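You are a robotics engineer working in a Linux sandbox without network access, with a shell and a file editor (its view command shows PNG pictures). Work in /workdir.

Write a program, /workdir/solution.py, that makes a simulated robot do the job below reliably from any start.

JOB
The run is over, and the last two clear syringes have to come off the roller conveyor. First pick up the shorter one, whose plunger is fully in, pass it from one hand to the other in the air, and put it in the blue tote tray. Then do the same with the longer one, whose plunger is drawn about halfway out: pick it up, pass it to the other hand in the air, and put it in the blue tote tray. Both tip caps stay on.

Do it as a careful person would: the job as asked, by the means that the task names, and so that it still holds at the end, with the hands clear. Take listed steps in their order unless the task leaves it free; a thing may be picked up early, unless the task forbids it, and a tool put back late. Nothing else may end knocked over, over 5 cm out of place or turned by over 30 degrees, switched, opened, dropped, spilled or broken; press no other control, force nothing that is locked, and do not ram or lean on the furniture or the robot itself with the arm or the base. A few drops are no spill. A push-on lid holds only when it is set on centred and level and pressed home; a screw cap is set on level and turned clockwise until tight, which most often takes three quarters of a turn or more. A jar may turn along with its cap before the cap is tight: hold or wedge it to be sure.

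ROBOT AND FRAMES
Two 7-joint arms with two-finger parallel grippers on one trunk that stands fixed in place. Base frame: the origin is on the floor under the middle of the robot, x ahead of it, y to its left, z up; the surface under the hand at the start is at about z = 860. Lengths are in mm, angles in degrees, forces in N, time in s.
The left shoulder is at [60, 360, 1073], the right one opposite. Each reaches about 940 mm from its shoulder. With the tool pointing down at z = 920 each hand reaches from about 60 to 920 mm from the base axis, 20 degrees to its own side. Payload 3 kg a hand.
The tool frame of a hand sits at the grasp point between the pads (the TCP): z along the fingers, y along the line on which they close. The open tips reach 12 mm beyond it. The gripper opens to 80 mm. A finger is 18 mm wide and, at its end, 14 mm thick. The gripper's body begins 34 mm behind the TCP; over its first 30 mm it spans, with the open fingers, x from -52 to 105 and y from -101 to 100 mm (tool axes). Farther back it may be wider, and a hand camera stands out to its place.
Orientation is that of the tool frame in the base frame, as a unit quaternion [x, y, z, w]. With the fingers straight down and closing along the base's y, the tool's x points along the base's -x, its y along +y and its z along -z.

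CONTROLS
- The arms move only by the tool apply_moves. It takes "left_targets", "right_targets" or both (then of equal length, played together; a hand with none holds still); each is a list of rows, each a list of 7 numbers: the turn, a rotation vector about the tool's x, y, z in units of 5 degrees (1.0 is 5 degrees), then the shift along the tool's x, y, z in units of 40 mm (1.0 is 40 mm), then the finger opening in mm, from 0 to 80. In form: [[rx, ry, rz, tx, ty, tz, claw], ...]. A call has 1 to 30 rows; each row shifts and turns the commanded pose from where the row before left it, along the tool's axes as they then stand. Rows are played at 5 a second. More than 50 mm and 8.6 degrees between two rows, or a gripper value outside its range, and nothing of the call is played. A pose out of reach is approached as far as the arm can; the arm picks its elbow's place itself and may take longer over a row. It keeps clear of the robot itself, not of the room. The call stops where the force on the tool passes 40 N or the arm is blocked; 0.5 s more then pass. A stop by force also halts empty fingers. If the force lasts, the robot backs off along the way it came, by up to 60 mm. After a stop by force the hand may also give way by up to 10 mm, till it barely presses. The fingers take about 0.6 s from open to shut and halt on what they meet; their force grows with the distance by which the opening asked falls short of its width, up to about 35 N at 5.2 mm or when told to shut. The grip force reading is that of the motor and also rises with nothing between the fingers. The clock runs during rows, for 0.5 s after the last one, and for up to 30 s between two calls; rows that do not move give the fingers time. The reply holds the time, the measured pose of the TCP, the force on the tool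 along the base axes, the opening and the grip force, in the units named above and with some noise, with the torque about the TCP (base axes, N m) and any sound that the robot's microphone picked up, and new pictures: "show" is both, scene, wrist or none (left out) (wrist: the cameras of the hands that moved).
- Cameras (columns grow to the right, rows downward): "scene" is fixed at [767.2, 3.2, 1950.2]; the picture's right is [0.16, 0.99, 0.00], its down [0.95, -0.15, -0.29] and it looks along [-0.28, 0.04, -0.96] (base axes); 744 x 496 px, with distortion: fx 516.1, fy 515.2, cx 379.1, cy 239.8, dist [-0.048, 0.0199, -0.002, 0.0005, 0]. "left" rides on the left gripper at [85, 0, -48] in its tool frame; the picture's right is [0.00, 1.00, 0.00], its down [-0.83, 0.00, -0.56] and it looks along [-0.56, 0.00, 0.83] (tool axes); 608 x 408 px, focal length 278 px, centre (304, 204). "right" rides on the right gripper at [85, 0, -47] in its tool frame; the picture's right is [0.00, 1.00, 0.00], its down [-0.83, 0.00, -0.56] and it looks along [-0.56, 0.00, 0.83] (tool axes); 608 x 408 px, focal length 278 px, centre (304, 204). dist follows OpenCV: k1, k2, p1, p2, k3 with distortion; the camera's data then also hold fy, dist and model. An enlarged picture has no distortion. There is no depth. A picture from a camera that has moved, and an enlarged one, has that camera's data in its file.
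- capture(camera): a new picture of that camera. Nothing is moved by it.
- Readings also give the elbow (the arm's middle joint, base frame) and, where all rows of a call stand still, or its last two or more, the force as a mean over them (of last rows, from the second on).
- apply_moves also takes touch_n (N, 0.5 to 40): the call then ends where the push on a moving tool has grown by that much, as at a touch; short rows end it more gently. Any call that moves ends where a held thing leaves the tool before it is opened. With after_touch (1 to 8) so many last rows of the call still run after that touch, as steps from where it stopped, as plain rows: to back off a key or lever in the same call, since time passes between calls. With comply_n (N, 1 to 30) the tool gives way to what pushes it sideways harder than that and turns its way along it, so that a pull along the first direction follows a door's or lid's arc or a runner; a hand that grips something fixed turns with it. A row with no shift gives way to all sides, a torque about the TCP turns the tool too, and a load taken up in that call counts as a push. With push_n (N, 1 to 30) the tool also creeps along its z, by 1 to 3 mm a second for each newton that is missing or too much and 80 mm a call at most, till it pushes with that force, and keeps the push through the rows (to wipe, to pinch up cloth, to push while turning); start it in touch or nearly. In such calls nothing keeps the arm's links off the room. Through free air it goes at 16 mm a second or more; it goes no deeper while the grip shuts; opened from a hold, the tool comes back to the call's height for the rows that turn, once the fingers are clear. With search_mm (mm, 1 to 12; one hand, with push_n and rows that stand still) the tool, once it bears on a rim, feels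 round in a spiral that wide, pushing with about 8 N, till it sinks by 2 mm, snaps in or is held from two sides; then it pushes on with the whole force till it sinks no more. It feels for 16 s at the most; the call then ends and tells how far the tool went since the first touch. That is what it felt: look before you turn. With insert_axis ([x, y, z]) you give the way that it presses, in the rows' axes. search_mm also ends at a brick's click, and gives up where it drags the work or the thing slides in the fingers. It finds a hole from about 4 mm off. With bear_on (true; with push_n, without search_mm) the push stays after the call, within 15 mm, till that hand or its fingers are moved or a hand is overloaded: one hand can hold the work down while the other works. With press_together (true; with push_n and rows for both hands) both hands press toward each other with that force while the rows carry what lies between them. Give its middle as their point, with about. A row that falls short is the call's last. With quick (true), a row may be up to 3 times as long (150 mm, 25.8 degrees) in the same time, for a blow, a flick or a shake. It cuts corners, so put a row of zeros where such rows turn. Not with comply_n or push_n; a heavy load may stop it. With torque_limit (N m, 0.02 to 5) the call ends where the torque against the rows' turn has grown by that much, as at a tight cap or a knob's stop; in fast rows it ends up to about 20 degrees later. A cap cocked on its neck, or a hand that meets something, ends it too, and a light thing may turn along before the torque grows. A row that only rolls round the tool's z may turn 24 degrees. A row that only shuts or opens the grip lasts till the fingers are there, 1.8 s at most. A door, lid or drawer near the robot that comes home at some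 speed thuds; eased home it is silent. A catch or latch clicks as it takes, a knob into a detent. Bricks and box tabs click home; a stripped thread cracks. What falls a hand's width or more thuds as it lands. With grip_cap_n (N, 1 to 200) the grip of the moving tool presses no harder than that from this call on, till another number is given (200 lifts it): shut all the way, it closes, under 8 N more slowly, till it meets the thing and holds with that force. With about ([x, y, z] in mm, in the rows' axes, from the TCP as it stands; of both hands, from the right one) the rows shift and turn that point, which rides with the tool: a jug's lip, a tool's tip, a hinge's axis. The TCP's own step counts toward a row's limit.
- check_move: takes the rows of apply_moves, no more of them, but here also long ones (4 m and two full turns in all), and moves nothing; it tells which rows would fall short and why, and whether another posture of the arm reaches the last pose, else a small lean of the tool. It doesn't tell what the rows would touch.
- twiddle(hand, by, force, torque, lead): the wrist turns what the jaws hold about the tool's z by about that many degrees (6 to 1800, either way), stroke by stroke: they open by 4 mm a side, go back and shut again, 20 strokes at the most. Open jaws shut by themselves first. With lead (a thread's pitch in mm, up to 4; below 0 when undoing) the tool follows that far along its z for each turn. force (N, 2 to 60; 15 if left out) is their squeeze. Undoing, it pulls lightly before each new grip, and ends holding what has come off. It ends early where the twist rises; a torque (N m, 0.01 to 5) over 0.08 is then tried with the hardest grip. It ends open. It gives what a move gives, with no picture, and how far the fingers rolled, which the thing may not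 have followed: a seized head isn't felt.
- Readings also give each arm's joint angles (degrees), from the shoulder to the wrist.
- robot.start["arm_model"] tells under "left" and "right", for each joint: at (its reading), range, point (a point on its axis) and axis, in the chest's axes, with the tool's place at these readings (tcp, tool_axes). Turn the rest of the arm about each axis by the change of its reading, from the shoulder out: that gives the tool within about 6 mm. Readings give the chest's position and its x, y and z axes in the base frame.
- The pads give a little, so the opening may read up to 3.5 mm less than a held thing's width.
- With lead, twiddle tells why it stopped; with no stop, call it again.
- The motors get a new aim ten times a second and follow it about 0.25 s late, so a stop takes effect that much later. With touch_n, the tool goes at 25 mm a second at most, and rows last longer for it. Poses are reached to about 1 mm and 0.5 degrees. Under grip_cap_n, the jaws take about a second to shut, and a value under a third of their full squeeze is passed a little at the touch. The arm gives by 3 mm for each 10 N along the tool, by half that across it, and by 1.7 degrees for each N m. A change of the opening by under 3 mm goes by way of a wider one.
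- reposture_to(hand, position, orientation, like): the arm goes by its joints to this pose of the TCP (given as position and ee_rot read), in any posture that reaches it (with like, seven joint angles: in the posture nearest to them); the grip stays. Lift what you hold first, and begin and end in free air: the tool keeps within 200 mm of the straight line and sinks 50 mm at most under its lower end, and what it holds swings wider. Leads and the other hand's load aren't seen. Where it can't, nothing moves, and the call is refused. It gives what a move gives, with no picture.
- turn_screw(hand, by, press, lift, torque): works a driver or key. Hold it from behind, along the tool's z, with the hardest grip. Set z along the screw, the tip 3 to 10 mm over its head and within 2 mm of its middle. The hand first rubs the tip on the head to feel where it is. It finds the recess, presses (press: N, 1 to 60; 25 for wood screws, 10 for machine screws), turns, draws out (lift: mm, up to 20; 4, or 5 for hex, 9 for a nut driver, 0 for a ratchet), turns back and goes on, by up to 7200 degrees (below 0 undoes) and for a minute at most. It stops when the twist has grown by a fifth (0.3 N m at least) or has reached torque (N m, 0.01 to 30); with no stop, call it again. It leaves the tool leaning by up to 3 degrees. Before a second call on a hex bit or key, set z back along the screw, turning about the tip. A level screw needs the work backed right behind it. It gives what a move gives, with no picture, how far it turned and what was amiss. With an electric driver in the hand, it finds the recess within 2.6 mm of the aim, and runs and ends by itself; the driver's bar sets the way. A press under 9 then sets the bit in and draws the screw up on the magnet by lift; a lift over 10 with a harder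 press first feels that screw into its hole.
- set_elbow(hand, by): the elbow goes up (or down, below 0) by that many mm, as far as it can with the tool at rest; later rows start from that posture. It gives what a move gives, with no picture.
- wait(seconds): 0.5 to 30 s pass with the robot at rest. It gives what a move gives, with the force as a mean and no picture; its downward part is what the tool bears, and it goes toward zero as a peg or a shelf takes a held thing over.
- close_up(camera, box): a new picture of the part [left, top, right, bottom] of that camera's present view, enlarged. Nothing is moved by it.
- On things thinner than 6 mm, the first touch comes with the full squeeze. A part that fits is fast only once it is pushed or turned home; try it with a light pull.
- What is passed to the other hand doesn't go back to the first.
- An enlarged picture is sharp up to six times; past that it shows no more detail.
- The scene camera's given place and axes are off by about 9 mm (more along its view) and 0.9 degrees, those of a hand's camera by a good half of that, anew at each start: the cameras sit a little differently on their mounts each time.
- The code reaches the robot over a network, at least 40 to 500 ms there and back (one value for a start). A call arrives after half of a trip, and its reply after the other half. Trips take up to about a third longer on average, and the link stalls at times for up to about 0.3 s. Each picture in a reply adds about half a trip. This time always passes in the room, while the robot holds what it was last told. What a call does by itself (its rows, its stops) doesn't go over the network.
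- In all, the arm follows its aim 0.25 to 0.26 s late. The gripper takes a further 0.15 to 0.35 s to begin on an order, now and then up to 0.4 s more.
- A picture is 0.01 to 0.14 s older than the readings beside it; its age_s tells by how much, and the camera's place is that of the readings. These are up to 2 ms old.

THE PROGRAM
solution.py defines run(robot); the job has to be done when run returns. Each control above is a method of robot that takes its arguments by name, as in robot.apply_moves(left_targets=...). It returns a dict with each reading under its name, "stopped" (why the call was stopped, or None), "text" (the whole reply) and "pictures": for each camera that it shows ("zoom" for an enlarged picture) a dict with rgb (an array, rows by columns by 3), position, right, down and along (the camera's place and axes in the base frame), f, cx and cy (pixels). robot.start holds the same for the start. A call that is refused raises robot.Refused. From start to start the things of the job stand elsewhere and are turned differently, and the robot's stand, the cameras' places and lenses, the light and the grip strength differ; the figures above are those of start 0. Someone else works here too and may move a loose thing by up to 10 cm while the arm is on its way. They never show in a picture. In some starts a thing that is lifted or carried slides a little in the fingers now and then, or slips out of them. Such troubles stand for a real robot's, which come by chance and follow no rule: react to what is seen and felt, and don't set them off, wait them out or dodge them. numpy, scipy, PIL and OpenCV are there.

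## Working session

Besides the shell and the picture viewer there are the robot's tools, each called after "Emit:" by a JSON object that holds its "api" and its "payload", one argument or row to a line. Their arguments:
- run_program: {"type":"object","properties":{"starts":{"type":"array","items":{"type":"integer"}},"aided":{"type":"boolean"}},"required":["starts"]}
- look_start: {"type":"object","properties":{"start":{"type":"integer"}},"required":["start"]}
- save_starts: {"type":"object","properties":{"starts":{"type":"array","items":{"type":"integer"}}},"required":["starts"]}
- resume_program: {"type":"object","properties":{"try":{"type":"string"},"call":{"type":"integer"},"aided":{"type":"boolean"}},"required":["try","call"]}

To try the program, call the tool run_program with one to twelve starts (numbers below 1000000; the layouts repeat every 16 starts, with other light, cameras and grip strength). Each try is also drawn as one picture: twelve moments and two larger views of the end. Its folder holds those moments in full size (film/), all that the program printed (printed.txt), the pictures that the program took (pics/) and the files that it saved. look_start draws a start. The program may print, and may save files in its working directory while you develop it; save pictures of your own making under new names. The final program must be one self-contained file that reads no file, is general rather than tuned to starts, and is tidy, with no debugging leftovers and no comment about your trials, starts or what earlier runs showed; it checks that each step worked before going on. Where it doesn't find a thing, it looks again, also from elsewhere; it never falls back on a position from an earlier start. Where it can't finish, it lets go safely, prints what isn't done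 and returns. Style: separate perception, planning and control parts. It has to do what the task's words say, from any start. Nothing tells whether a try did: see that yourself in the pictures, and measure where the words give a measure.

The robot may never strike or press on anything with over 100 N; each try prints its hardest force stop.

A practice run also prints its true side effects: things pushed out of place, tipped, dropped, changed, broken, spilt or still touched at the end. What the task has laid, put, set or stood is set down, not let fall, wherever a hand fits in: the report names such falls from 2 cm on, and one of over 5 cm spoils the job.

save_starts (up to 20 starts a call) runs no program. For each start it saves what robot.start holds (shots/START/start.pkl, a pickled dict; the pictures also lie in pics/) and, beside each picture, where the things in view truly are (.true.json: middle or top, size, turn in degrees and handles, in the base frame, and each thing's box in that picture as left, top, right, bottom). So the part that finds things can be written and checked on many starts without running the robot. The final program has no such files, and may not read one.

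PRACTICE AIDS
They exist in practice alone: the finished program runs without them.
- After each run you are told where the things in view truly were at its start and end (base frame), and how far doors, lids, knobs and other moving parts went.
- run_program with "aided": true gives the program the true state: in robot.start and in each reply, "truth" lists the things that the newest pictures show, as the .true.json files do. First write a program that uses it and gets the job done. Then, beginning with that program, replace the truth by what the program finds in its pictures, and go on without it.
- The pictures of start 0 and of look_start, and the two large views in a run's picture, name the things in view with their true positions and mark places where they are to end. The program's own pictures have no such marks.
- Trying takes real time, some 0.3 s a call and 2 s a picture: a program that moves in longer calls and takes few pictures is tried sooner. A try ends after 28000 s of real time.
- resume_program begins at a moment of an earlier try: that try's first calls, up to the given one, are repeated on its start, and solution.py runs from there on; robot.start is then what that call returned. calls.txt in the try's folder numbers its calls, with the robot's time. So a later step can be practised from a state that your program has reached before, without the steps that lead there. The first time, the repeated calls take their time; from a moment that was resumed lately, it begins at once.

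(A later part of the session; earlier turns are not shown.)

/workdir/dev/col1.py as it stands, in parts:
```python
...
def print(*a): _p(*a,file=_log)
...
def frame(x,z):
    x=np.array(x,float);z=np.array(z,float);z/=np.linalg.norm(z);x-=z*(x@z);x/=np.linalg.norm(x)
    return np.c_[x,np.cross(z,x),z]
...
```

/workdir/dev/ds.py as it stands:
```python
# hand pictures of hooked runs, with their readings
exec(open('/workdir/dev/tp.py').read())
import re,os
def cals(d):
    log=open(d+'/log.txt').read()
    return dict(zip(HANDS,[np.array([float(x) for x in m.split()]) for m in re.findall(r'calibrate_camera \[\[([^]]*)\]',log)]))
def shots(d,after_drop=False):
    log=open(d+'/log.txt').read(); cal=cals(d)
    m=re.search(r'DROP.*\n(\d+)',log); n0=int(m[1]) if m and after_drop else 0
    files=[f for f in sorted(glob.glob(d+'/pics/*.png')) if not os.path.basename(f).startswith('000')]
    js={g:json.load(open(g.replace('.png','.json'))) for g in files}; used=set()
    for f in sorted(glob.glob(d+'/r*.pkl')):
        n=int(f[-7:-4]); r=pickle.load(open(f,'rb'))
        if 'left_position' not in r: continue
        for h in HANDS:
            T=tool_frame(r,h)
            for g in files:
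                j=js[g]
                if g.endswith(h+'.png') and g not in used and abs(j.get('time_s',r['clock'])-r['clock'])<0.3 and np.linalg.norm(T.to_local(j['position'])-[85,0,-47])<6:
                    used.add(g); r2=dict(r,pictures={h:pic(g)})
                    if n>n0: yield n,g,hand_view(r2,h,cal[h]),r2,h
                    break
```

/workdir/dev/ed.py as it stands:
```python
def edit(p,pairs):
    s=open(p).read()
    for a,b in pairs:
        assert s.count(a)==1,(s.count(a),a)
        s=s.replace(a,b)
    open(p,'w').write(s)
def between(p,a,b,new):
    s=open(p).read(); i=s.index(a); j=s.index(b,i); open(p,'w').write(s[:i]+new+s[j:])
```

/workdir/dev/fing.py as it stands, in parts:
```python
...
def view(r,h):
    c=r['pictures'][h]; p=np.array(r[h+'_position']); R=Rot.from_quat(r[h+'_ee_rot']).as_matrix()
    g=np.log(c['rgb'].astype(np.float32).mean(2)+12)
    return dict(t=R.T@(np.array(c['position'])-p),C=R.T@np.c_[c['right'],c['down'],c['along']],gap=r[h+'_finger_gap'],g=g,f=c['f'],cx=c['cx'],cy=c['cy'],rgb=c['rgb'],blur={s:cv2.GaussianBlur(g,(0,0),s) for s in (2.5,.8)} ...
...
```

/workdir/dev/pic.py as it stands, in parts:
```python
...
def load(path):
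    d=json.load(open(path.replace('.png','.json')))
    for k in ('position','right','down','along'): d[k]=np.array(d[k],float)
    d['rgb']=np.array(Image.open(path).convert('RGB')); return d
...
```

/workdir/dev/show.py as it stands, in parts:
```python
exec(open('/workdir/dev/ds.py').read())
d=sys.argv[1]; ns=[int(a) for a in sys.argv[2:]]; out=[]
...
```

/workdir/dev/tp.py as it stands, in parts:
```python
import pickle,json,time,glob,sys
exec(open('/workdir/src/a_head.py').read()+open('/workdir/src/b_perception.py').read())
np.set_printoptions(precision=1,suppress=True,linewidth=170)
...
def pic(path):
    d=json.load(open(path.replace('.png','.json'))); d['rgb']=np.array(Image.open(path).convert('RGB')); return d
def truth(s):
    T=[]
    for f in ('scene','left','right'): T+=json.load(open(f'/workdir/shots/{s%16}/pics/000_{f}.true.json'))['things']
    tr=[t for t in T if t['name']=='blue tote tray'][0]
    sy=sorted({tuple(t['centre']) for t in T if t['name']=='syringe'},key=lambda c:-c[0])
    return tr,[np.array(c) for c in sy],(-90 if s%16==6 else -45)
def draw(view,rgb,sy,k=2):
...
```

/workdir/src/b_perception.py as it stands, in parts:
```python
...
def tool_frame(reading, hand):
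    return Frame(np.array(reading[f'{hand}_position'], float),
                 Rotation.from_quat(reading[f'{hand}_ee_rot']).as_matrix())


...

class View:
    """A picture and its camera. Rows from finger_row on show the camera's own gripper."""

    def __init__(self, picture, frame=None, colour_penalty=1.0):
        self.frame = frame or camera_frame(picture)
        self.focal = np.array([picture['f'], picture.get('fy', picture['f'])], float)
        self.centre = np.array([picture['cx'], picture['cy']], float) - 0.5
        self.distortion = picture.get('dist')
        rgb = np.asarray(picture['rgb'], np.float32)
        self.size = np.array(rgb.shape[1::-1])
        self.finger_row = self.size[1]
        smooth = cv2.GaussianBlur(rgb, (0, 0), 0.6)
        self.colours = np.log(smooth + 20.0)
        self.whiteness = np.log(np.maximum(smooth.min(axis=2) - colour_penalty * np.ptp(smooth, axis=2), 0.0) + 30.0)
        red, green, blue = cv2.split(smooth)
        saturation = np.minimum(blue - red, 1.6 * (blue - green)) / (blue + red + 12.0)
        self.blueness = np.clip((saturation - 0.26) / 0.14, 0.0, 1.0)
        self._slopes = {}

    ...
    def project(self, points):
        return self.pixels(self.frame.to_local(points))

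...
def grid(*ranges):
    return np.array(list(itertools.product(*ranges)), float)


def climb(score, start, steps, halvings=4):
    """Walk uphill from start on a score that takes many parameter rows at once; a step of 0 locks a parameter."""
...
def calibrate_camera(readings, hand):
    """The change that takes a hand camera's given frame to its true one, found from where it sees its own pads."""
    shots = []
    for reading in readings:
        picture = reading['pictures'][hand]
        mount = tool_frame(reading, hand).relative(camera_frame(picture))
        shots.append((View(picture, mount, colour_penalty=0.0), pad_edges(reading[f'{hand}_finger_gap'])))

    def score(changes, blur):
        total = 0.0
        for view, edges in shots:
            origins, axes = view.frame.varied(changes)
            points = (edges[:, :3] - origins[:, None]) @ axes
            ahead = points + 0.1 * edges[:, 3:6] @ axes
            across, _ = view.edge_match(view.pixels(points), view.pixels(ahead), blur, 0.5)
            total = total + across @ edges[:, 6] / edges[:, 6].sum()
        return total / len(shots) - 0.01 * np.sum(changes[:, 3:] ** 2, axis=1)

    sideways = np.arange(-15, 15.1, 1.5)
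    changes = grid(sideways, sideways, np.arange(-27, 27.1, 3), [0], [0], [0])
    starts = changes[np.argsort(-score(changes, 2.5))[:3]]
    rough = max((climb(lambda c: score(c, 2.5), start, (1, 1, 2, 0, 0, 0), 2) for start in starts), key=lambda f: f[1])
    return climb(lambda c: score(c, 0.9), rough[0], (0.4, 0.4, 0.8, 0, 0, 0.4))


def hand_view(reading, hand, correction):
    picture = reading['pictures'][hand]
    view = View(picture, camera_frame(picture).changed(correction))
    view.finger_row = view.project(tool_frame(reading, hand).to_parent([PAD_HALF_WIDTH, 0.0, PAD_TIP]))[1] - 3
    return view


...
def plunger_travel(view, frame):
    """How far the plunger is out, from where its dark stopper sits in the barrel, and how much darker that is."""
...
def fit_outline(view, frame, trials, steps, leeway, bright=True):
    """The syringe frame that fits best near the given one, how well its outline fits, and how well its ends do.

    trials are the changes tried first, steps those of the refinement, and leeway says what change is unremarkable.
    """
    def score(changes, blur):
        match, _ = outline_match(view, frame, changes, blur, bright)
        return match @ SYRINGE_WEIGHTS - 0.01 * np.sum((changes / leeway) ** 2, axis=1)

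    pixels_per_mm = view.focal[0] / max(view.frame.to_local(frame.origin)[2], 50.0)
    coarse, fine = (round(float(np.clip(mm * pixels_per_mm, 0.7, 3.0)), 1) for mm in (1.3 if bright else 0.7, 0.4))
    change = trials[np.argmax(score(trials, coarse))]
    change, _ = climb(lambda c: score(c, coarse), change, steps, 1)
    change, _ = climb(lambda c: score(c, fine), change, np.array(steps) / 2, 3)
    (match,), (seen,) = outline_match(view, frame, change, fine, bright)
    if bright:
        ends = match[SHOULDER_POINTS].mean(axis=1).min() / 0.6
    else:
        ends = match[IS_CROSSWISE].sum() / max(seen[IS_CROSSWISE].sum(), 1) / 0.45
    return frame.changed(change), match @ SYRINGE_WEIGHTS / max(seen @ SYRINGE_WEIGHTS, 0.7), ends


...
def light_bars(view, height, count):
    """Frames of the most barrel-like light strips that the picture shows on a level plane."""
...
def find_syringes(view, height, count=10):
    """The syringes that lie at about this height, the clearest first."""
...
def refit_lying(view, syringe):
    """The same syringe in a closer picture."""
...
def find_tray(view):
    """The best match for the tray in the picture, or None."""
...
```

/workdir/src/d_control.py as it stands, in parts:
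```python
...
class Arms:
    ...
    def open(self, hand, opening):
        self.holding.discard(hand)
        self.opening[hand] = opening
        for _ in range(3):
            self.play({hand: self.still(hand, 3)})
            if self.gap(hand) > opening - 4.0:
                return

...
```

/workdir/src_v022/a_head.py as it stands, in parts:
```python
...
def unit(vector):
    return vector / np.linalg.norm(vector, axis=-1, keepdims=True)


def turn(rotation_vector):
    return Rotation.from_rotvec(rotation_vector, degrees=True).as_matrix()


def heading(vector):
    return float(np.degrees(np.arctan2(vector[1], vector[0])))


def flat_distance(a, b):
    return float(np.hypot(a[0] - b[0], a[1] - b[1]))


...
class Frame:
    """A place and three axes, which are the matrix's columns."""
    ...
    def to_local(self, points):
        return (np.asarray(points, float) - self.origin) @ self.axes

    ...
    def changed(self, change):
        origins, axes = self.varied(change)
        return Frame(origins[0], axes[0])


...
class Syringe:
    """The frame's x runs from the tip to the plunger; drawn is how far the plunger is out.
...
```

```bash
cd /workdir; cp -r src src_v028; python - <<'E'
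import sys; sys.path.insert(0,'dev')
from ed import *
edit('src/b_perception.py',[
('''class View:
    """A picture and its camera. Rows from finger_row on show the camera's own gripper."""
''','''def white_balanced(rgb):
    """The picture without its colour cast, given that most of its lighter parts are grey."""
    colours = rgb[::2, ::2].reshape(-1, 3)
    darkest = np.where(colours.max(axis=1) < 245.0, colours.min(axis=1), 0.0)
    light = colours[darkest >= np.percentile(darkest, 65)] + 1.0
    return np.minimum(rgb / np.median(light / light.mean(axis=1, keepdims=True), axis=0), 255.0)


class View:
    """A picture and its camera. Rows from finger_row on show the camera's own gripper."""
'''),
("        smooth = cv2.GaussianBlur(rgb, (0, 0), 0.6)\n","        smooth = white_balanced(cv2.GaussianBlur(rgb, (0, 0), 0.6))\n")])
E
cat > dev/t23.py <<'E'
# benchmark of hand pictures under casts:  t23.py SRC
import sys
src=sys.argv[1]
exec(open('/workdir/dev/ds.py').read().replace("exec(open('/workdir/dev/tp.py').read())","exec(open('/workdir/dev/tp.py').read().replace('/src/','/%s/'))"%src))
for extra in sys.argv[3:]: exec(extra)
CASTS={'none':(1,1,1),'pink':(1.22,.95,.85),'blue':(.75,1.03,1.22),'green':(.92,1.15,.9),'warm':(1.2,1.02,.75)}
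items=[]
for d in sorted(glob.glob('runs/02[578]*')):
    if not os.path.exists(d+'/log.txt'): continue
    cal=cals(d)
    for n,g,v,r,h in shots(d):
        if 'truth' not in r: continue
        T=tool_frame(r,h); items.append((d,n,g,r,h,cal[h],T))
for name in sys.argv[2].split(','):
    c=np.array(CASTS[name]); res={'hover':[],'close':[],'tray':[],'intray':[]}
    for d,n,g,r,h,cal,T in items:
        if name!='none' and ('198' in d or '155' in d): continue
        p=pic(g); p['rgb']=np.clip(p['rgb']*c,0,255)
        sy=[t for t in r['truth'] if t['name']=='syringe']; tr=[t for t in r['truth'] if t['name']=='blue tote tray']
        z=T.origin[2]; v=None
        mk=lambda: hand_view(dict(r,pictures={h:p}),h,cal)
        for t in sy:
            ce=np.array(t['centre']); fd=flat_distance(ce,T.origin)
            if r[h+'_finger_gap']>25 and 1005<z<1040 and fd<40 and ce[2]>882:
                v=mk(); F=[refit_lying(v,s) for s in find_syringes(v,882.)]
                F=[s for s in F if flat_distance(s.frame.origin,ce)<10]
                s=max(F,key=lambda s:s.quality) if F else None
                res['hover'].append((s.quality if s else 0,flat_distance(s.frame.origin,ce) if s else 0,s.drawn if s else -1,g))
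            elif r[h+'_finger_gap']>25 and 915<z<935 and fd<40:
                v=mk(); a=T.axes[:,0]; 
                s=max((refit_lying(v,Syringe(Frame(ce+[1,-1,-2],turn([0,0,heading(a)+f])),0,1)) for f in (0,180)),key=lambda s:s.quality)
                res['close'].append((s.quality,flat_distance(s.frame.origin,ce),s.drawn,g))
            elif 1070<z<1090 and ce[2]<882 and fd<150:
                v=mk(); a=T.axes[:,0]
                s=max((refit_lying(v,Syringe(Frame(ce+[1,-1,0],turn([0,0,t['yaw']+f])),0,1)) for f in (90,270)),key=lambda s:s.quality)
                res['intray'].append((s.quality,flat_distance(s.frame.origin,ce),s.drawn,g))
        if tr and 1070<z<1090 and flat_distance(tr[0]['centre'],T.origin)<110:
            v=v or mk(); t=find_tray(v)
            res['tray'].append((t.quality if t else 0,flat_distance(t.frame.origin,tr[0]['centre']) if t else 0,0,g))
    for k,R in res.items():
        Q=np.array([x[0] for x in R]); E=np.array([x[1] for x in R])
        o=sorted(R)[:2]
        print(src,name,k,len(R),'q',np.percentile(Q,[0,10,50,90]).round(2).tolist(),'err',np.percentile(E,[50,90,100]).round(1).tolist(),'drawn',sorted({int(x[2]) for x in R}) if k!='tray' else '',[x[3][5:].replace('start','').replace('/pics','') for x in o],flush=True)
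E
export OMP_NUM_THREADS=1; (python dev/t23.py src_v028 none > /tmp/a.txt 2>&1 &  python dev/t23.py src none >/tmp/b.txt 2>&1; wait); cat /tmp/a.txt /tmp/b.txt
```

```text
src_v028 none hover 38 q [0.0, 0.69, 0.77, 0.8] err [0.9, 1.5, 5.2] drawn [-1, 0, 1, 31, 32, 33] ['028_198/011_right.png', '028_198/070_right.png']
src_v028 none close 35 q [0.6, 0.82, 0.87, 0.89] err [0.7, 1.7, 2.5] drawn [0, 1, 30, 31, 32] ['028_198/023_right.png', '025_126/066_right.png']
src_v028 none tray 71 q [0.48, 0.6, 0.71, 0.82] err [2.4, 4.2, 7.9] drawn  ['025_129/047_left.png', '027_143/048_left.png']
src_v028 none intray 69 q [0.82, 0.88, 0.91, 0.92] err [2.9, 4.5, 5.2] drawn [0, 1, 29, 30, 31, 32, 33, 34] ['025_126/106_left.png', '025_126/097_left.png']
src none hover 38 q [0.0, 0.71, 0.77, 0.8] err [1.0, 1.5, 2.3] drawn [-1, 0, 1, 31, 32, 33] ['028_198/070_right.png', '027_140/011_right.png']
src none close 35 q [0.78, 0.84, 0.88, 0.9] err [0.7, 1.7, 2.5] drawn [0, 1, 30, 31, 32] ['025_126/066_right.png', '027_132/015_right.png']
src none tray 71 q [0.41, 0.55, 0.66, 0.75] err [2.8, 6.8, 12.4] drawn  ['025_125/045_left.png', '027_143/048_left.png']
src none intray 69 q [0.81, 0.88, 0.91, 0.93] err [3.1, 4.6, 5.7] drawn [0, 1, 29, 30, 31, 32, 33, 35] ['025_126/106_left.png', '025_126/097_left.png']
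```

```bash
cd /workdir; cat > dev/t24.py <<'E'
exec(open('/workdir/dev/ds.py').read())
ims=[]
for n,g,v,r,h in shots('runs/028_start198'):
    if g[-13:-10] in ('011','070','078'):
        B=light_bars(v,882.,10)
        print(g,tool_frame(r,h).origin,[(b.origin[:2].round().tolist(),round(heading(b.axes[:,0]))) for b in B])
        F=find_syringes(v,882.); print([(s.frame.origin,round(s.quality,2)) for s in F])
        w=np.clip((v.whiteness-3.4)/2.2*255,0,255).astype(np.uint8)
        wb=white_balanced(pic(g)['rgb'].astype(np.float32)).astype(np.uint8)
        ims.append(np.hstack([draw(v,wb,F,1),np.dstack([w]*3)]))
cv2.imwrite('/tmp/m.png',np.vstack(ims)[...,::-1])
E
python dev/t24.py
```

```text
runs/028_start198/pics/011_right.png [ 323.9 -671.3 1010.5] [([322.0, -694.0], 90), ([320.0, -648.0], 90), ([496.0, -672.0], 90), ([466.0, -662.0], 90), ([210.0, -670.0], 90), ([434.0, -658.0], 90), ([152.0, -704.0], 90), ([402.0, -670.0], 90), ([242.0, -672.0], 90), ([372.0, -670.0], 90)]
[(array([ 320.4, -668.3,  886.5]), 0.7)]
runs/028_start198/pics/070_right.png [ 164.  -674.3 1015.3] [([161.0, -720.0], 90), ([161.0, -670.0], 90), ([273.0, -670.0], 90), ([243.0, -668.0], 90), ([339.0, -670.0], 90), ([19.0, -672.0], 90), ([51.0, -672.0], 90), ([211.0, -672.0], 90), ([305.0, -654.0], 90), ([115.0, -672.0], 90)]
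[]
runs/028_start198/pics/078_right.png [ 162.2 -674.7 1013.4] [([161.0, -721.0], 90), ([161.0, -669.0], 90), ([243.0, -669.0], 90), ([273.0, -671.0], 90), ([339.0, -671.0], 90), ([19.0, -671.0], 90), ([51.0, -671.0], 90), ([211.0, -671.0], 90), ([305.0, -649.0], 90), ([115.0, -669.0], 90)]
[(array([ 161.5, -653.9,  878.5]), 0.43)]
```

View /tmp/m.png

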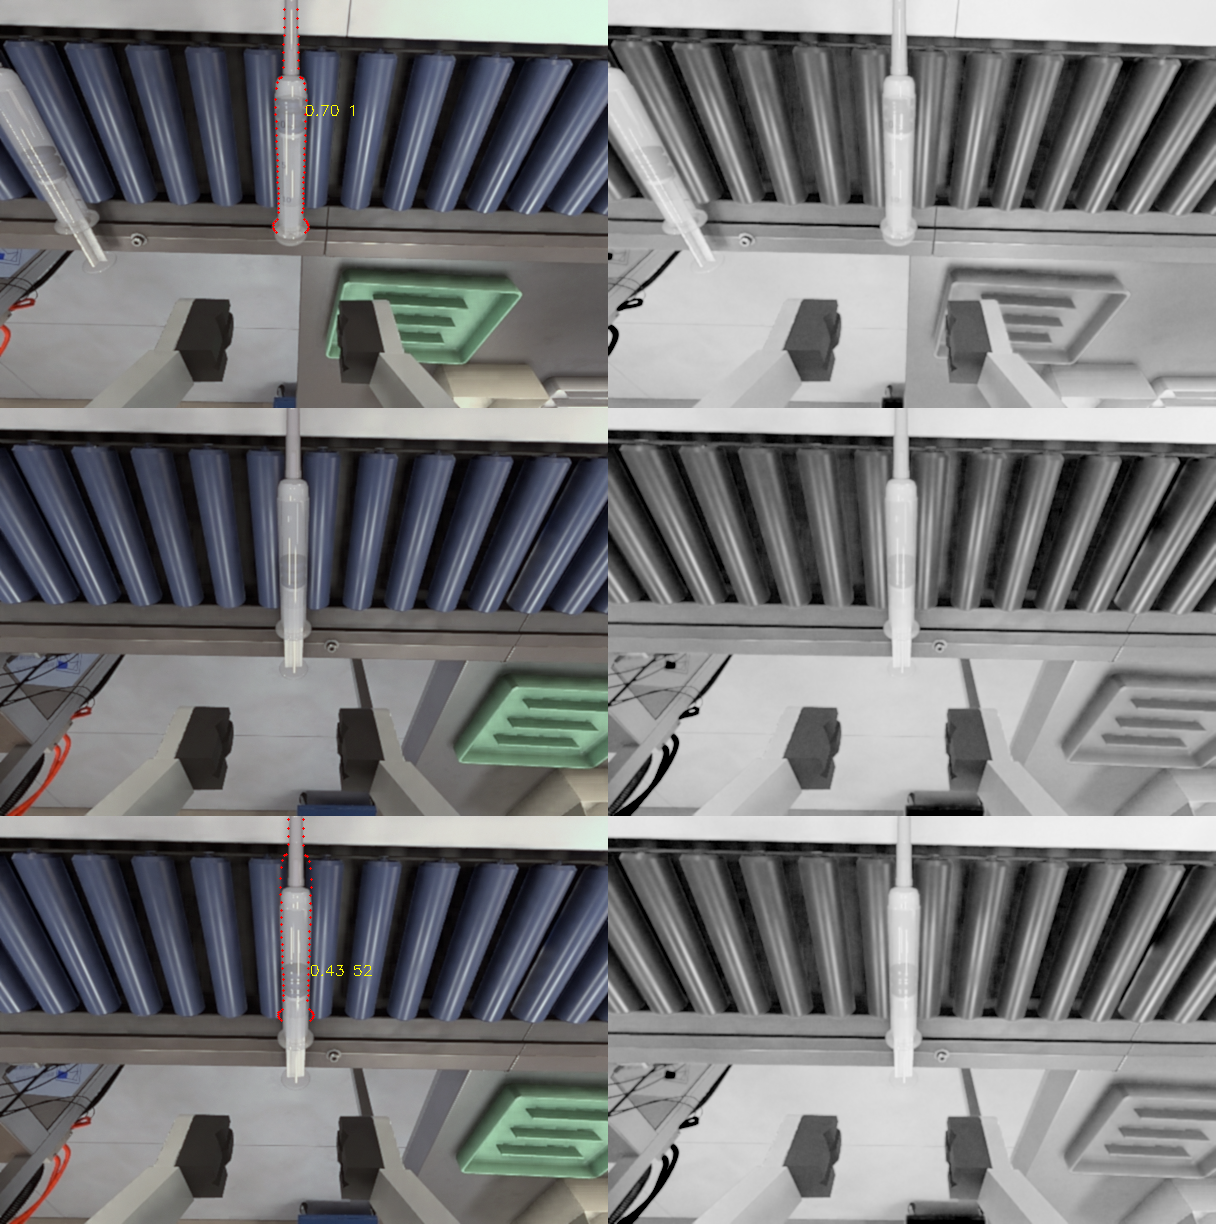

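```bash
cd /workdir; cat > dev/t25.py <<'E'
exec(open('/workdir/dev/ds.py').read())
ims=[]
for n,g,v,r,h in shots('runs/028_start198'):
    if g[-13:-10] in ('070','078'):
        print(g)
        for z in (882,886,890):
            s=refit_lying(v,Syringe(Frame(np.array([163.,-669,z]),turn([0,0,-90])),0,1)); print(' refit',s.frame.origin,s.frame.axes[:,0]*57.3,round(s.quality,2),s.drawn)
        B=light_bars(v,882.,10)
        trials = grid(np.arange(-10, 11, 2.5), [-2, 0, 2], [0], [0], [0], [-3, 0, 3])
        for st in grid([-22, 0, 22], [0], [0], [0], [0], [180]):
            f,o,e=fit_outline(v,B[1].changed(st),trials, (1.5, 1, 2, 0, 0, 1), np.array([40, 20, 15, 1, 1, 20]))
            print(' ',st[0],f.origin,round(o,2),round(e,2),plunger_travel(v,f))
        f,o,e=fit_outline(v,s.frame,np.zeros((1,6)), (1.5, 1, 2, 0, 0, 1), np.array([40, 20, 15, 1, 1, 20])); print('  true',f.origin,o,e,plunger_travel(v,f))
        ims.append(draw(v,pic(g)['rgb'],[s],3)[0:800,700:1100])
cv2.imwrite('/tmp/m.png',np.hstack(ims)[...,::-1])
E
python dev/t25.py
```

```text
runs/028_start198/pics/070_right.png
 refit [ 161.5 -672.1  885.6] [ -0.1 -57.3   0.4] 0.32 31.0
 refit [ 161.7 -668.9  889.2] [ -0.1 -57.3  -0.6] 0.73 32.0
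 refit [ 161.7 -668.8  889.8] [ -0.2 -57.3  -1.1] 0.73 32.0
  -22.0 [ 161.2 -680.   877.8] 0.53 0.06 (27.0, 0.09617996215820312)
  0.0 [ 161.5 -672.2  885.8] 0.66 0.44 (31.0, 0.11683273315429688)
  22.0 [ 160.5 -654.   873.2] 0.38 0.46 (55.0, 0.09165620803833008)
  true [ 161.7 -668.8  889.8] 0.7298157343039381 1.5335903822788473 (32.0, 0.1275792121887207)
runs/028_start198/pics/078_right.png
 refit [ 161.7 -668.6  888.6] [ -0.1 -57.3  -0.9] 0.73 33.0
 refit [ 161.7 -668.6  889.6] [ -0.2 -57.3  -1.1] 0.73 32.0
 refit [ 161.7 -668.5  889.8] [ -0.2 -57.3  -1.1] 0.73 32.0
  -22.0 [ 161.3 -679.9  877.8] 0.53 0.07 (27.0, 0.11042499542236328)
  0.0 [ 161.6 -671.9  886. ] 0.66 0.44 (31.0, 0.11955070495605469)
  22.0 [ 161.5 -653.9  878.5] 0.45 0.96 (52.0, 0.10827875137329102)
  true [ 161.7 -668.5  889.8] 0.7314743734498966 1.5259183106850414 (32.0, 0.1208033561706543)
```

View /tmp/m.png

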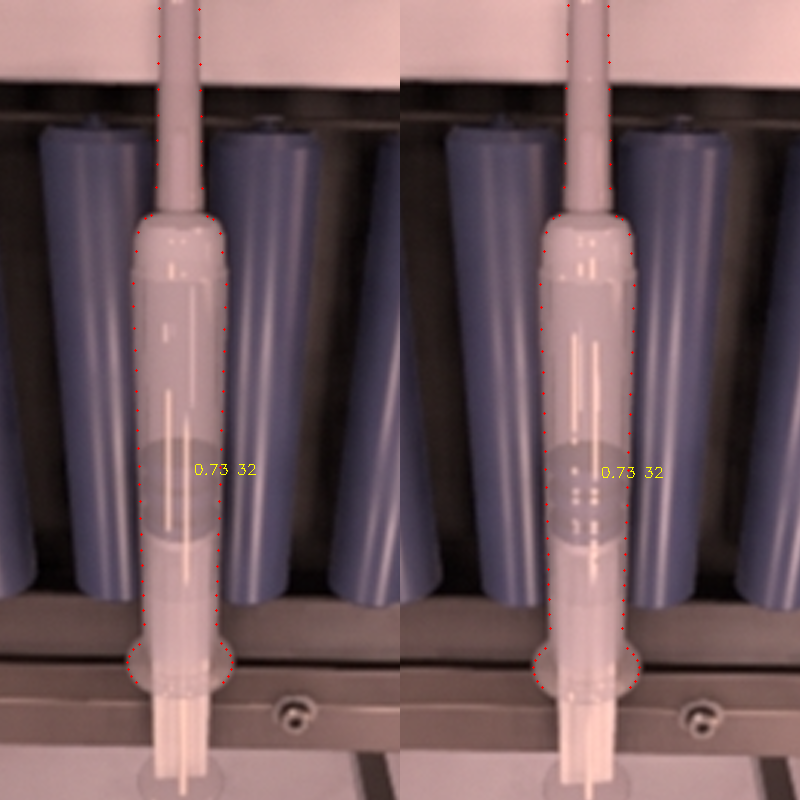

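```bash
cd /workdir; python - <<'E'
import sys; sys.path.insert(0,'dev')
from ed import *
edit('src/b_perception.py',[
('''    change, _ = climb(lambda c: score(c, coarse), change, steps, 1)
    change, _ = climb(lambda c: score(c, fine), change, np.array(steps) / 2, 3)
''','''    change, _ = climb(lambda c: score(c, coarse), change, steps, 1)
    toward_camera = unit(frame.to_local(view.frame.origin))
    slides = change + grid(np.arange(-6, 7), np.arange(-9, 10, 3)) @ [[1, 0, 0, 0, 0, 0], [*toward_camera, 0, 0, 0]]
    change, _ = climb(lambda c: score(c, fine), slides[np.argmax(score(slides, fine))], np.array(steps) / 2, 3)
''')])
E
python dev/t25.py; cat > dev/t26.py <<'E'
# hover robustness: all hover pictures, several search heights
import sys
src=sys.argv[1]
exec(open('/workdir/dev/ds.py').read().replace("exec(open('/workdir/dev/tp.py').read())","exec(open('/workdir/dev/tp.py').read().replace('/src/','/%s/'))"%src))
for extra in sys.argv[2:]: exec(extra)
R=[]
t0=time.time()
for d in sorted(glob.glob('runs/02[4578]*')):
    if not os.path.exists(d+'/log.txt'): continue
    for n,g,v,r,h in shots(d):
        if 'truth' not in r: continue
        T=tool_frame(r,h); z=T.origin[2]
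        for t in r['truth']:
            ce=np.array(t['centre'])
            if t['name']=='syringe' and r[h+'_finger_gap']>25 and 1005<z<1040 and flat_distance(ce,T.origin)<40 and ce[2]>882:
                for dz in (-12,-7,0,6):
                    F=[refit_lying(v,s) for s in find_syringes(v,ce[2]+dz,4)]
                    F=[s for s in F if flat_distance(s.frame.origin,ce)<30]
                    s=max(F,key=lambda s:s.quality) if F else None
                    R.append((dz,s.quality if s else 0,flat_distance(s.frame.origin,ce) if s else 0,s.frame.origin[2]-ce[2] if s else 0,g,ce[2]))
for dz in (-12,-7,0,6):
    X=[r for r in R if r[0]==dz]
    print(src,dz,len(X),'q',np.percentile([x[1] for x in X],[0,10,50]).round(2).tolist(),'fail',sum(x[1]<.55 or x[2]>4 for x in X),'err',np.percentile([x[2] for x in X],[50,90,100]).round(1).tolist(),'z',np.percentile([x[3] for x in X],[0,10,50,90,100]).round(1).tolist())
print(sorted({x[5] for x in R}),time.time()-t0)
E
export OMP_NUM_THREADS=1; (python dev/t26.py src_v028 > /tmp/a.txt 2>&1 &  python dev/t26.py src >/tmp/b.txt 2>&1; wait); cat /tmp/a.txt /tmp/b.txt
```

```text
runs/028_start198/pics/070_right.png
 refit [ 161.7 -668.9  888.8] [ -0.1 -57.3  -0.4] 0.73 32.0
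 refit [ 161.7 -668.8  889.6] [ -0.2 -57.3  -0.9] 0.73 32.0
 refit [ 161.7 -668.8  889.8] [ -0.2 -57.3  -1.1] 0.73 32.0
  -22.0 [ 161.6 -668.9  888.6] 0.73 1.52 (32.0, 0.12211751937866211)
  0.0 [ 161.6 -669.   888.5] 0.73 1.53 (32.0, 0.12537622451782227)
  22.0 [ 161.9 -659.4  893.9] 0.48 -0.06 (39.0, 0.14155912399291992)
  true [ 161.7 -668.8  889.8] 0.7298157343039381 1.5335903822788473 (32.0, 0.1275792121887207)
runs/028_start198/pics/078_right.png
 refit [ 161.7 -668.6  888.6] [ -0.1 -57.3  -0.9] 0.73 33.0
 refit [ 161.7 -668.6  889.6] [ -0.2 -57.3  -1.1] 0.73 32.0
 refit [ 161.7 -668.5  889.8] [ -0.2 -57.3  -1.1] 0.73 32.0
  -22.0 [ 161.6 -671.9  886.1] 0.66 0.44 (31.0, 0.11999750137329102)
  0.0 [ 161.6 -668.8  888.8] 0.73 1.53 (33.0, 0.12318038940429688)
  22.0 [ 161.1 -655.4  884.1] 0.42 0.26 (48.0, 0.12644338607788086)
  true [ 161.7 -668.5  889.8] 0.7314743734498966 1.5259183106850414 (32.0, 0.1208033561706543)
src_v028 -12 40 q [0.0, 0.0, 0.77] fail 6 err [0.9, 1.5, 2.2] z [-3.9, -2.1, 0.0, 0.8, 1.2]
src_v028 -7 40 q [0.0, 0.63, 0.77] fail 4 err [0.9, 1.5, 2.2] z [-2.9, -2.5, 0.0, 1.0, 1.3]
src_v028 0 40 q [0.0, 0.63, 0.77] fail 4 err [0.9, 1.5, 2.3] z [-3.2, -2.1, 0.0, 0.9, 1.6]
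src_v028 6 40 q [0.0, 0.63, 0.77] fail 4 err [0.9, 1.6, 2.1] z [-2.7, -2.2, 0.0, 1.1, 1.5]
[np.float64(890.0)] 550.3195872306824
src -12 40 q [0.7, 0.72, 0.77] fail 0 err [1.0, 1.5, 2.2] z [-2.8, -2.7, -0.3, 0.6, 1.6]
src -7 40 q [0.7, 0.72, 0.77] fail 0 err [1.0, 1.5, 2.1] z [-2.8, -2.4, -0.2, 0.7, 1.4]
src 0 40 q [0.7, 0.72, 0.77] fail 0 err [1.1, 1.5, 2.2] z [-3.1, -2.7, -0.3, 0.8, 1.6]
src 6 40 q [0.7, 0.72, 0.77] fail 0 err [1.1, 1.5, 2.2] z [-2.7, -2.3, -0.2, 0.7, 1.2]
[np.float64(890.0)] 568.8936676979065
```

```bash
cd /workdir; cat > dev/t27.py <<'E'
# tray benchmark: t27.py lo width
import sys
code=open('/workdir/dev/tp.py').read().replace("open('/workdir/src/b_perception.py').read()","open('/workdir/src/b_perception.py').read().replace('(saturation - 0.26) / 0.14','(saturation - LO) / WID')")
exec(open('/workdir/dev/ds.py').read().replace("exec(open('/workdir/dev/tp.py').read())","exec(code)"))
LO,WID=.26,.14
items=[]
for d in sorted(glob.glob('runs/02[578]*')):
    if not os.path.exists(d+'/log.txt'): continue
    cal=cals(d)
    for n,g,v,r,h in shots(d):
        T=tool_frame(r,h); tr=[t for t in r.get('truth',[]) if t['name']=='blue tote tray']
        if tr and 1070<T.origin[2]<1090 and flat_distance(tr[0]['centre'],T.origin)<110: items.append((g,r,h,cal[h],tr[0]))
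S=[s for s in sorted(int(x) for x in os.listdir('shots')) if s>=300][::2]
for a in sys.argv[1:]:
    LO,WID=map(float,a.split(','))
    R=[]
    for g,r,h,cal,tr in items[::2]:
        t=find_tray(hand_view(dict(r,pictures={h:pic(g)}),h,cal)); R.append((t.quality if t else 0,flat_distance(t.frame.origin,tr['centre']) if t else 0,g))
    print(a,'hand',len(R),'q',np.percentile([x[0] for x in R],[0,10,50,90]).round(2).tolist(),'err',np.percentile([x[1] for x in R],[50,90,100]).round(1).tolist(),min(R)[2])
    R=[]
    for s in S:
        tr=truth(s)[0]
        t=find_tray(View(pic(f'shots/{s}/pics/000_scene.png'))); R.append((t.quality if t else 0,flat_distance(t.frame.origin,tr['centre']) if t else 0,s))
    print(a,'scene',len(R),'q',np.percentile([x[0] for x in R],[0,10,50,90]).round(2).tolist(),'err',np.percentile([x[1] for x in R if x[0]>.5],[50,90,100]).round(1).tolist(),'false',[(x[2],round(x[0],2)) for x in R if x[1]>60],flush=True)
E
export OMP_NUM_THREADS=1; (python dev/t27.py .26,.14 .22,.14 .18,.14 > /tmp/a.txt 2>&1 &  python dev/t27.py .14,.14 .2,.1 .16,.2 >/tmp/b.txt 2>&1; wait); cat /tmp/a.txt /tmp/b.txt
```

```text
.26,.14 hand 36 q [0.41, 0.54, 0.7, 0.75] err [2.9, 7.8, 12.4] runs/025_start125/pics/045_left.png
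.26,.14 scene 40 q [0.36, 0.56, 0.7, 0.8] err [17.6, 28.6, 35.3] false []
.22,.14 hand 36 q [0.51, 0.62, 0.75, 0.83] err [2.6, 5.1, 7.9] runs/025_start129/pics/047_left.png
.22,.14 scene 40 q [0.37, 0.61, 0.76, 0.86] err [17.3, 26.5, 35.4] false [(306, 0.37)]
.18,.14 hand 36 q [0.55, 0.66, 0.8, 0.91] err [1.8, 3.8, 7.7] runs/025_start129/pics/047_left.png
.18,.14 scene 40 q [0.35, 0.66, 0.77, 0.91] err [17.1, 27.5, 35.1] false [(306, 0.35)]
.14,.14 hand 36 q [0.58, 0.71, 0.85, 0.95] err [2.0, 3.8, 8.0] runs/025_start129/pics/047_left.png
.14,.14 scene 40 q [0.35, 0.67, 0.78, 0.9] err [16.7, 27.7, 34.6] false [(306, 0.35)]
.2,.1 hand 36 q [0.55, 0.66, 0.81, 0.92] err [1.9, 4.3, 7.7] runs/025_start129/pics/047_left.png
.2,.1 scene 40 q [0.35, 0.67, 0.78, 0.93] err [17.3, 27.6, 35.1] false [(306, 0.35)]
.16,.2 hand 36 q [0.54, 0.64, 0.78, 0.87] err [1.7, 4.1, 7.9] runs/025_start129/pics/047_left.png
.16,.2 scene 40 q [0.37, 0.63, 0.75, 0.87] err [17.3, 27.2, 34.9] false [(306, 0.37)]
```

```bash
cd /workdir; sed -i 's|(saturation - 0.26) / 0.14|(saturation - 0.17) / 0.13|' src/b_perception.py; cat > dev/t28.py <<'E'
# start-picture survey: t28.py part
exec(open('/workdir/dev/tp.py').read())
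import os
S=[s for s in sorted(int(x) for x in os.listdir('shots')) if s>=int(sys.argv[2])][int(sys.argv[1])::2]
for s in S:
    d=pickle.load(open(f'shots/{s}/start.pkl','rb')); tr,sy,yaw=truth(s); out=f'{s} L{s%16:2d}'
    for h in ('scene','left','right'):
        if h=='scene': v=View(d['pictures'][h])
        else:
            ch,q=calibrate_camera([d],h); v=hand_view(d,h,ch); out+=f' c{q:.2f}'
        T=find_tray(v); 
        if T: e=flat_distance(T.frame.origin,tr['centre']); out+=f' {h[0]}T{T.quality:.2f}/{e:.0f}'+('!!' if T.quality>.5 and e>50 else '')
        else: out+=f' {h[0]}T-'
        if h=='scene':
            for f in find_syringes(v,882.):
                k=int(np.argmin([flat_distance(f.frame.origin,c) for c in sy])); e=f.frame.origin-sy[k]
                da=(heading(f.frame.axes[:,0])-yaw+180)%360-180
                if f.quality>.4: out+= (f' [{"SL"[k]} {np.hypot(*e[:2]):.0f} a{da:.0f} d{f.drawn:.0f} q{f.quality:.2f}]' if np.linalg.norm(e[:2])<70 else f' [FALSE q{f.quality:.2f}]')
    print(out,flush=True)
E
export OMP_NUM_THREADS=1; (timeout 570 python dev/t28.py 0 300 > /tmp/a.txt 2>&1 &  timeout 570 python dev/t28.py 1 300 >/tmp/b.txt 2>&1; wait); cat /tmp/a.txt /tmp/b.txt | sort -k2,3 -t L -n
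```

```text
304 L 0 sT0.85/32 [L 19 a-1 d32 q0.66] [S 20 a-0 d0 q0.65] c0.64 lT0.87/2 c0.65 rT0.44/4
320 L 0 sT0.94/25 [L 27 a-0 d30 q0.69] [S 29 a0 d0 q0.61] c0.66 lT0.92/7 c0.59 rT0.63/4
336 L 0 sT0.69/17 [L 13 a-0 d32 q0.63] [S 12 a0 d0 q0.60] c0.73 lT0.77/9 c0.72 rT0.64/4
352 L 0 sT0.83/14 [L 13 a0 d32 q0.60] [S 10 a1 d0 q0.58] c0.72 lT0.82/5 c0.72 rT0.47/3
512 L 0 sT0.78/13 [L 13 a-0 d32 q0.75] [S 11 a0 d1 q0.73] c0.62 lT0.93/8 c0.69 rT-
305 L 1 sT0.80/21 [L 20 a-0 d32 q0.68] [S 22 a0 d0 q0.66] c0.69 lT0.34/8 c0.69 rT0.35/5
321 L 1 sT0.74/8 [L 13 a-0 d31 q0.67] [S 10 a0 d0 q0.61] c0.67 lT0.32/29 c0.67 rT0.42/5
337 L 1 sT0.77/13 [L 20 a1 d32 q0.73] [S 19 a1 d0 q0.70] c0.57 lT0.44/4 c0.61 rT0.37/4
353 L 1 sT0.85/28 [L 21 a-1 d33 q0.67] [S 23 a-1 d0 q0.67] c0.66 lT0.43/43 c0.72 rT-
513 L 1 sT0.59/10 [L 20 a-0 d32 q0.63] [S 21 a-1 d0 q0.59] c0.61 lT0.50/4 c0.61 rT-
306 L 2 sT0.35/90 [L 18 a1 d33 q0.75] [S 23 a1 d1 q0.71] c0.67 lT0.31/18 c0.71 rT0.47/5
322 L 2 sT0.85/18 [L 11 a0 d31 q0.62] [S 12 a1 d0 q0.60] c0.65 lT0.45/5 c0.67 rT-
338 L 2 sT0.93/7 [L 4 a-0 d32 q0.67] [S 4 a-0 d0 q0.64] c0.62 lT0.69/4 c0.72 rT0.46/6
354 L 2 sT0.83/4 [L 17 a-1 d33 q0.65] [S 15 a-2 d0 q0.63] c0.65 lT0.46/4 c0.73 rT0.70/4
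514 L 2 sT0.76/35 [L 27 a-0 d32 q0.63] [S 27 a-0 d0 q0.62] c0.63 lT0.51/4 c0.67 rT0.39/5
307 L 3 sT0.52/24 [L 19 a-0 d31 q0.63] [S 21 a-0 d0 q0.60] c0.71 lT0.63/5 c0.75 rT0.46/4
323 L 3 sT0.51/19 [L 9 a1 d32 q0.73] [S 11 a1 d0 q0.69] c0.69 lT0.36/6 c0.69 rT0.82/2
339 L 3 sT0.89/22 [S 20 a0 d0 q0.67] [L 20 a1 d33 q0.65] c0.64 lT0.51/3 c0.65 rT0.30/8
355 L 3 sT0.96/8 [L 12 a0 d32 q0.67] [S 10 a0 d0 q0.66] c0.66 lT0.48/3 c0.70 rT0.43/5
515 L 3 sT0.75/27 [L 32 a-1 d33 q0.69] [S 30 a-0 d0 q0.65] c0.57 lT0.51/3 c0.70 rT0.78/4
308 L 4 sT0.86/19 [L 9 a-1 d31 q0.64] [S 11 a-1 d1 q0.61] c0.69 lT0.68/4 c0.65 rT0.41/6
324 L 4 sT0.80/16 [L 12 a0 d31 q0.71] [S 11 a0 d0 q0.67] c0.57 lT- c0.71 rT0.75/5
340 L 4 sT0.70/13 [L 6 a1 d32 q0.70] [S 7 a1 d1 q0.68] c0.60 lT0.61/5 c0.58 rT0.79/4
356 L 4 sT0.75/12 [L 19 a-0 d33 q0.68] [S 17 a-0 d0 q0.67] c0.66 lT0.59/6 c0.66 rT0.34/6
500 L 4 sT0.74/17 [L 26 a-0 d32 q0.76] [S 22 a-0 d0 q0.74] c0.67 lT0.51/5 c0.64 rT-
516 L 4 sT0.93/27 [L 27 a0 d31 q0.57] [S 28 a0 d0 q0.55] c0.65 lT0.51/6 c0.66 rT-
309 L 5 sT0.81/18 [L 30 a-0 d32 q0.71] [S 24 a-0 d0 q0.70] c0.61 lT0.34/21 c0.71 rT0.53/3
325 L 5 sT0.65/21 [L 21 a0 d32 q0.66] [S 20 a0 d0 q0.63] c0.67 lT0.64/9 c0.69 rT0.53/4
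341 L 5 sT0.41/26 [S 17 a-0 d0 q0.62] [L 19 a-0 d32 q0.62] c0.74 lT0.66/5 c0.65 rT0.36/4
357 L 5 sT0.92/9 [L 9 a0 d32 q0.69] [S 5 a-0 d0 q0.61] c0.65 lT0.35/18 c0.70 rT0.37/6
501 L 5 sT0.68/3 [L 2 a0 d30 q0.67] [S 4 a0 d0 q0.57] c0.69 lT0.49/5 c0.72 rT0.53/2
517 L 5 sT0.75/31 [L 30 a0 d33 q0.75] [S 29 a0 d1 q0.73] c0.50 lT0.38/14 c0.68 rT-
310 L 6 sT0.39/51 [L 7 a-0 d32 q0.62] [S 9 a-0 d0 q0.60] c0.68 lT0.57/5 c0.71 rT0.64/2
326 L 6 sT0.71/18 [L 14 a0 d30 q0.63] [S 12 a0 d0 q0.59] c0.65 lT0.44/6 c0.67 rT0.77/5
342 L 6 sT0.87/12 [L 6 a-1 d32 q0.69] [S 7 a-0 d0 q0.67] c0.69 lT0.63/3 c0.68 rT0.91/2
358 L 6 sT0.72/19 [L 11 a-0 d32 q0.71] [S 8 a0 d0 q0.68] c0.69 lT0.52/2 c0.56 rT0.61/4
502 L 6 sT0.79/17 [L 14 a1 d32 q0.65] [S 15 a1 d0 q0.63] c0.65 lT0.44/6 c0.72 rT0.59/5
518 L 6 sT0.61/18 [L 21 a-0 d33 q0.70] [S 17 a-0 d0 q0.70] c0.68 lT0.39/6 c0.70 rT0.60/5
311 L 7 sT0.89/19 [S 18 a0 d0 q0.64] [L 22 a1 d32 q0.61] c0.69 lT0.56/4 c0.68 rT0.49/6
327 L 7 sT0.98/6 [L 2 a0 d32 q0.79] [S 4 a0 d1 q0.76] c0.65 lT0.92/5 c0.65 rT0.42/64
343 L 7 sT0.78/13 [L 17 a1 d31 q0.67] c0.66 lT0.93/4 c0.69 rT0.48/6
359 L 7 sT0.82/15 [S 10 a1 d0 q0.71] [L 10 a1 d32 q0.69] c0.66 lT0.40/5 c0.70 rT0.43/64
503 L 7 sT0.76/12 [S 9 a-0 d0 q0.68] c0.61 lT0.42/7 c0.68 rT0.57/4
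312 L 8 sT0.79/17 [L 16 a1 d31 q0.65] [S 15 a1 d0 q0.63] c0.63 lT0.33/58 c0.70 rT0.58/3
328 L 8 sT0.97/4 [L 12 a1 d33 q0.72] [S 8 a1 d0 q0.72] c0.52 lT0.48/7 c0.69 rT0.77/6
344 L 8 sT0.91/8 [S 12 a-1 d1 q0.65] [L 15 a-1 d1 q0.65] c0.64 lT- c0.61 rT0.45/6
504 L 8 sT0.77/10 [L 9 a-1 d33 q0.64] [S 12 a-0 d0 q0.55] c0.65 lT0.45/7 c0.74 rT0.54/5
313 L 9 sT0.82/23 [L 25 a0 d34 q0.64] [S 23 a0 d0 q0.62] c0.61 lT0.54/4 c0.64 rT0.39/7
329 L 9 sT0.98/10 [L 19 a0 d31 q0.76] [S 18 a1 d0 q0.73] c0.64 lT0.62/3 c0.69 rT-
345 L 9 sT0.96/8 [L 8 a-0 d33 q0.61] [S 12 a0 d0 q0.60] c0.66 lT0.55/5 c0.69 rT0.89/6
505 L 9 sT0.86/10 [L 7 a-0 d33 q0.68] [S 6 a-0 d0 q0.67] c0.58 lT0.48/3 c0.70 rT0.75/6
314 L10 sT0.69/20 [L 26 a-1 d32 q0.68] [S 23 a-1 d0 q0.65] c0.69 lT0.37/7 c0.61 rT0.30/50
330 L10 sT0.72/8 [L 30 a1 d31 q0.73] [S 23 a1 d0 q0.70] c0.65 lT0.63/2 c0.68 rT0.47/3
346 L10 sT0.82/30 [L 39 a-1 d32 q0.65] [S 36 a-1 d0 q0.61] c0.67 lT0.69/9 c0.68 rT0.44/5
506 L10 sT0.78/21 [L 24 a0 d32 q0.76] [S 25 a0 d0 q0.75] c0.66 lT0.60/4 c0.64 rT0.53/4
315 L11 sT0.44/36 [L 35 a-0 d31 q0.69] [S 36 a-0 d0 q0.65] c0.61 lT0.55/6 c0.39 rT0.41/4
331 L11 sT0.77/18 [L 14 a-0 d32 q0.70] [S 12 a-0 d0 q0.66] c0.67 lT0.75/9 c0.63 rT0.40/3
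347 L11 sT0.51/11 [L 14 a-1 d32 q0.72] [S 15 a-1 d0 q0.70] c0.69 lT0.74/6 c0.67 rT-
507 L11 sT0.71/22 [L 21 a1 d31 q0.76] [S 22 a1 d2 q0.73] c0.54 lT0.75/8 c0.59 rT0.50/2
300 L12 sT0.70/30 [L 18 a-0 d33 q0.65] [S 19 a-0 d0 q0.64] c0.66 lT0.35/7 c0.72 rT-
316 L12 sT0.77/12 [L 27 a0 d30 q0.63] [S 26 a0 d0 q0.61] c0.66 lT0.78/1 c0.74 rT0.39/61
332 L12 sT0.69/20 [L 24 a-1 d31 q0.61] [S 23 a-1 d0 q0.57] c0.69 lT0.71/3 c0.68 rT0.49/2
348 L12 sT0.81/8 [L 11 a0 d32 q0.71] [S 11 a1 d0 q0.68] c0.68 lT0.72/4 c0.62 rT0.39/58
508 L12 sT0.77/21 [L 17 a0 d32 q0.64] [S 16 a0 d0 q0.60] c0.60 lT0.53/8 c0.67 rT0.52/2
301 L13 sT0.83/13 [S 13 a1 d0 q0.60] c0.63 lT0.40/46 c0.68 rT0.54/5
317 L13 sT0.91/6 [L 8 a0 d32 q0.68] [S 9 a0 d0 q0.67] c0.57 lT0.53/4 c0.62 rT0.86/10
333 L13 sT0.98/6 [S 12 a-0 d0 q0.73] [L 13 a-0 d32 q0.69] c0.67 lT0.68/6 c0.64 rT0.50/7
349 L13 sT0.88/17 [L 19 a1 d31 q0.68] [S 17 a0 d0 q0.62] c0.64 lT0.49/0 c0.63 rT0.67/8
509 L13 sT0.92/11 [L 15 a-0 d31 q0.65] [S 13 a-0 d0 q0.62] c0.64 lT0.60/3 c0.61 rT0.71/6
302 L14 sT0.80/8 [L 12 a-0 d30 q0.73] [S 19 a-0 d0 q0.69] c0.68 lT0.52/7 c0.65 rT0.43/5
318 L14 sT0.88/17 [S 28 a0 d0 q0.65] c0.65 lT- c0.71 rT0.42/5
334 L14 sT0.66/21 [L 21 a0 d31 q0.61] [S 19 a-0 d0 q0.59] [FALSE q0.44] c0.75 lT0.57/4 c0.68 rT-
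350 L14 sT0.91/14 [L 34 a0 d29 q0.61] [S 29 a0 d0 q0.57] c0.68 lT0.70/6 c0.63 rT-
510 L14 sT0.69/12 [L 14 a-1 d33 q0.72] [S 9 a-1 d0 q0.70] c0.62 lT0.35/41 c0.64 rT0.43/2
303 L15 sT0.84/30 [L 19 a-1 d32 q0.67] [S 22 a-1 d0 q0.65] c0.62 lT0.66/1 c0.62 rT-
319 L15 sT0.74/35 [L 36 a-0 d30 q0.65] [S 37 a-0 d0 q0.64] c0.70 lT0.47/5 c0.59 rT0.39/6
335 L15 sT0.69/15 [S 25 a-1 d0 q0.59] [L 31 a-1 d30 q0.56] c0.66 lT0.65/3 c0.65 rT0.36/7
351 L15 sT0.70/18 [L 9 a-1 d32 q0.64] [S 12 a-1 d0 q0.63] c0.63 lT0.77/2 c0.67 rT0.43/3
511 L15 sT0.72/28 [L 20 a-0 d32 q0.62] [S 22 a-1 d0 q0.61] c0.67 lT0.37/6 c0.64 rT0.32/6
```

```bash
cd /workdir; cat > dev/t29.py <<'E'
exec(open('/workdir/dev/tp.py').read())
ims=[]
for s in (344,343,301,318):
    d=pickle.load(open(f'shots/{s}/start.pkl','rb')); tr,sy,yaw=truth(s); v=View(d['pictures']['scene'])
    F=find_syringes(v,882.); c=v.project((sy[0]+sy[1])/2).astype(int)*4
    im=draw(v,d['pictures']['scene']['rgb'],F,4); im=np.pad(im,((300,300),(300,300),(0,0)))
    ims.append(im[c[1]+50:c[1]+550,c[0]+50:c[0]+550])
cv2.imwrite('/tmp/m.png',np.vstack([np.hstack(ims[:2]),np.hstack(ims[2:])])[...,::-1])
E
python dev/t29.py
```

```text
(no output)
```

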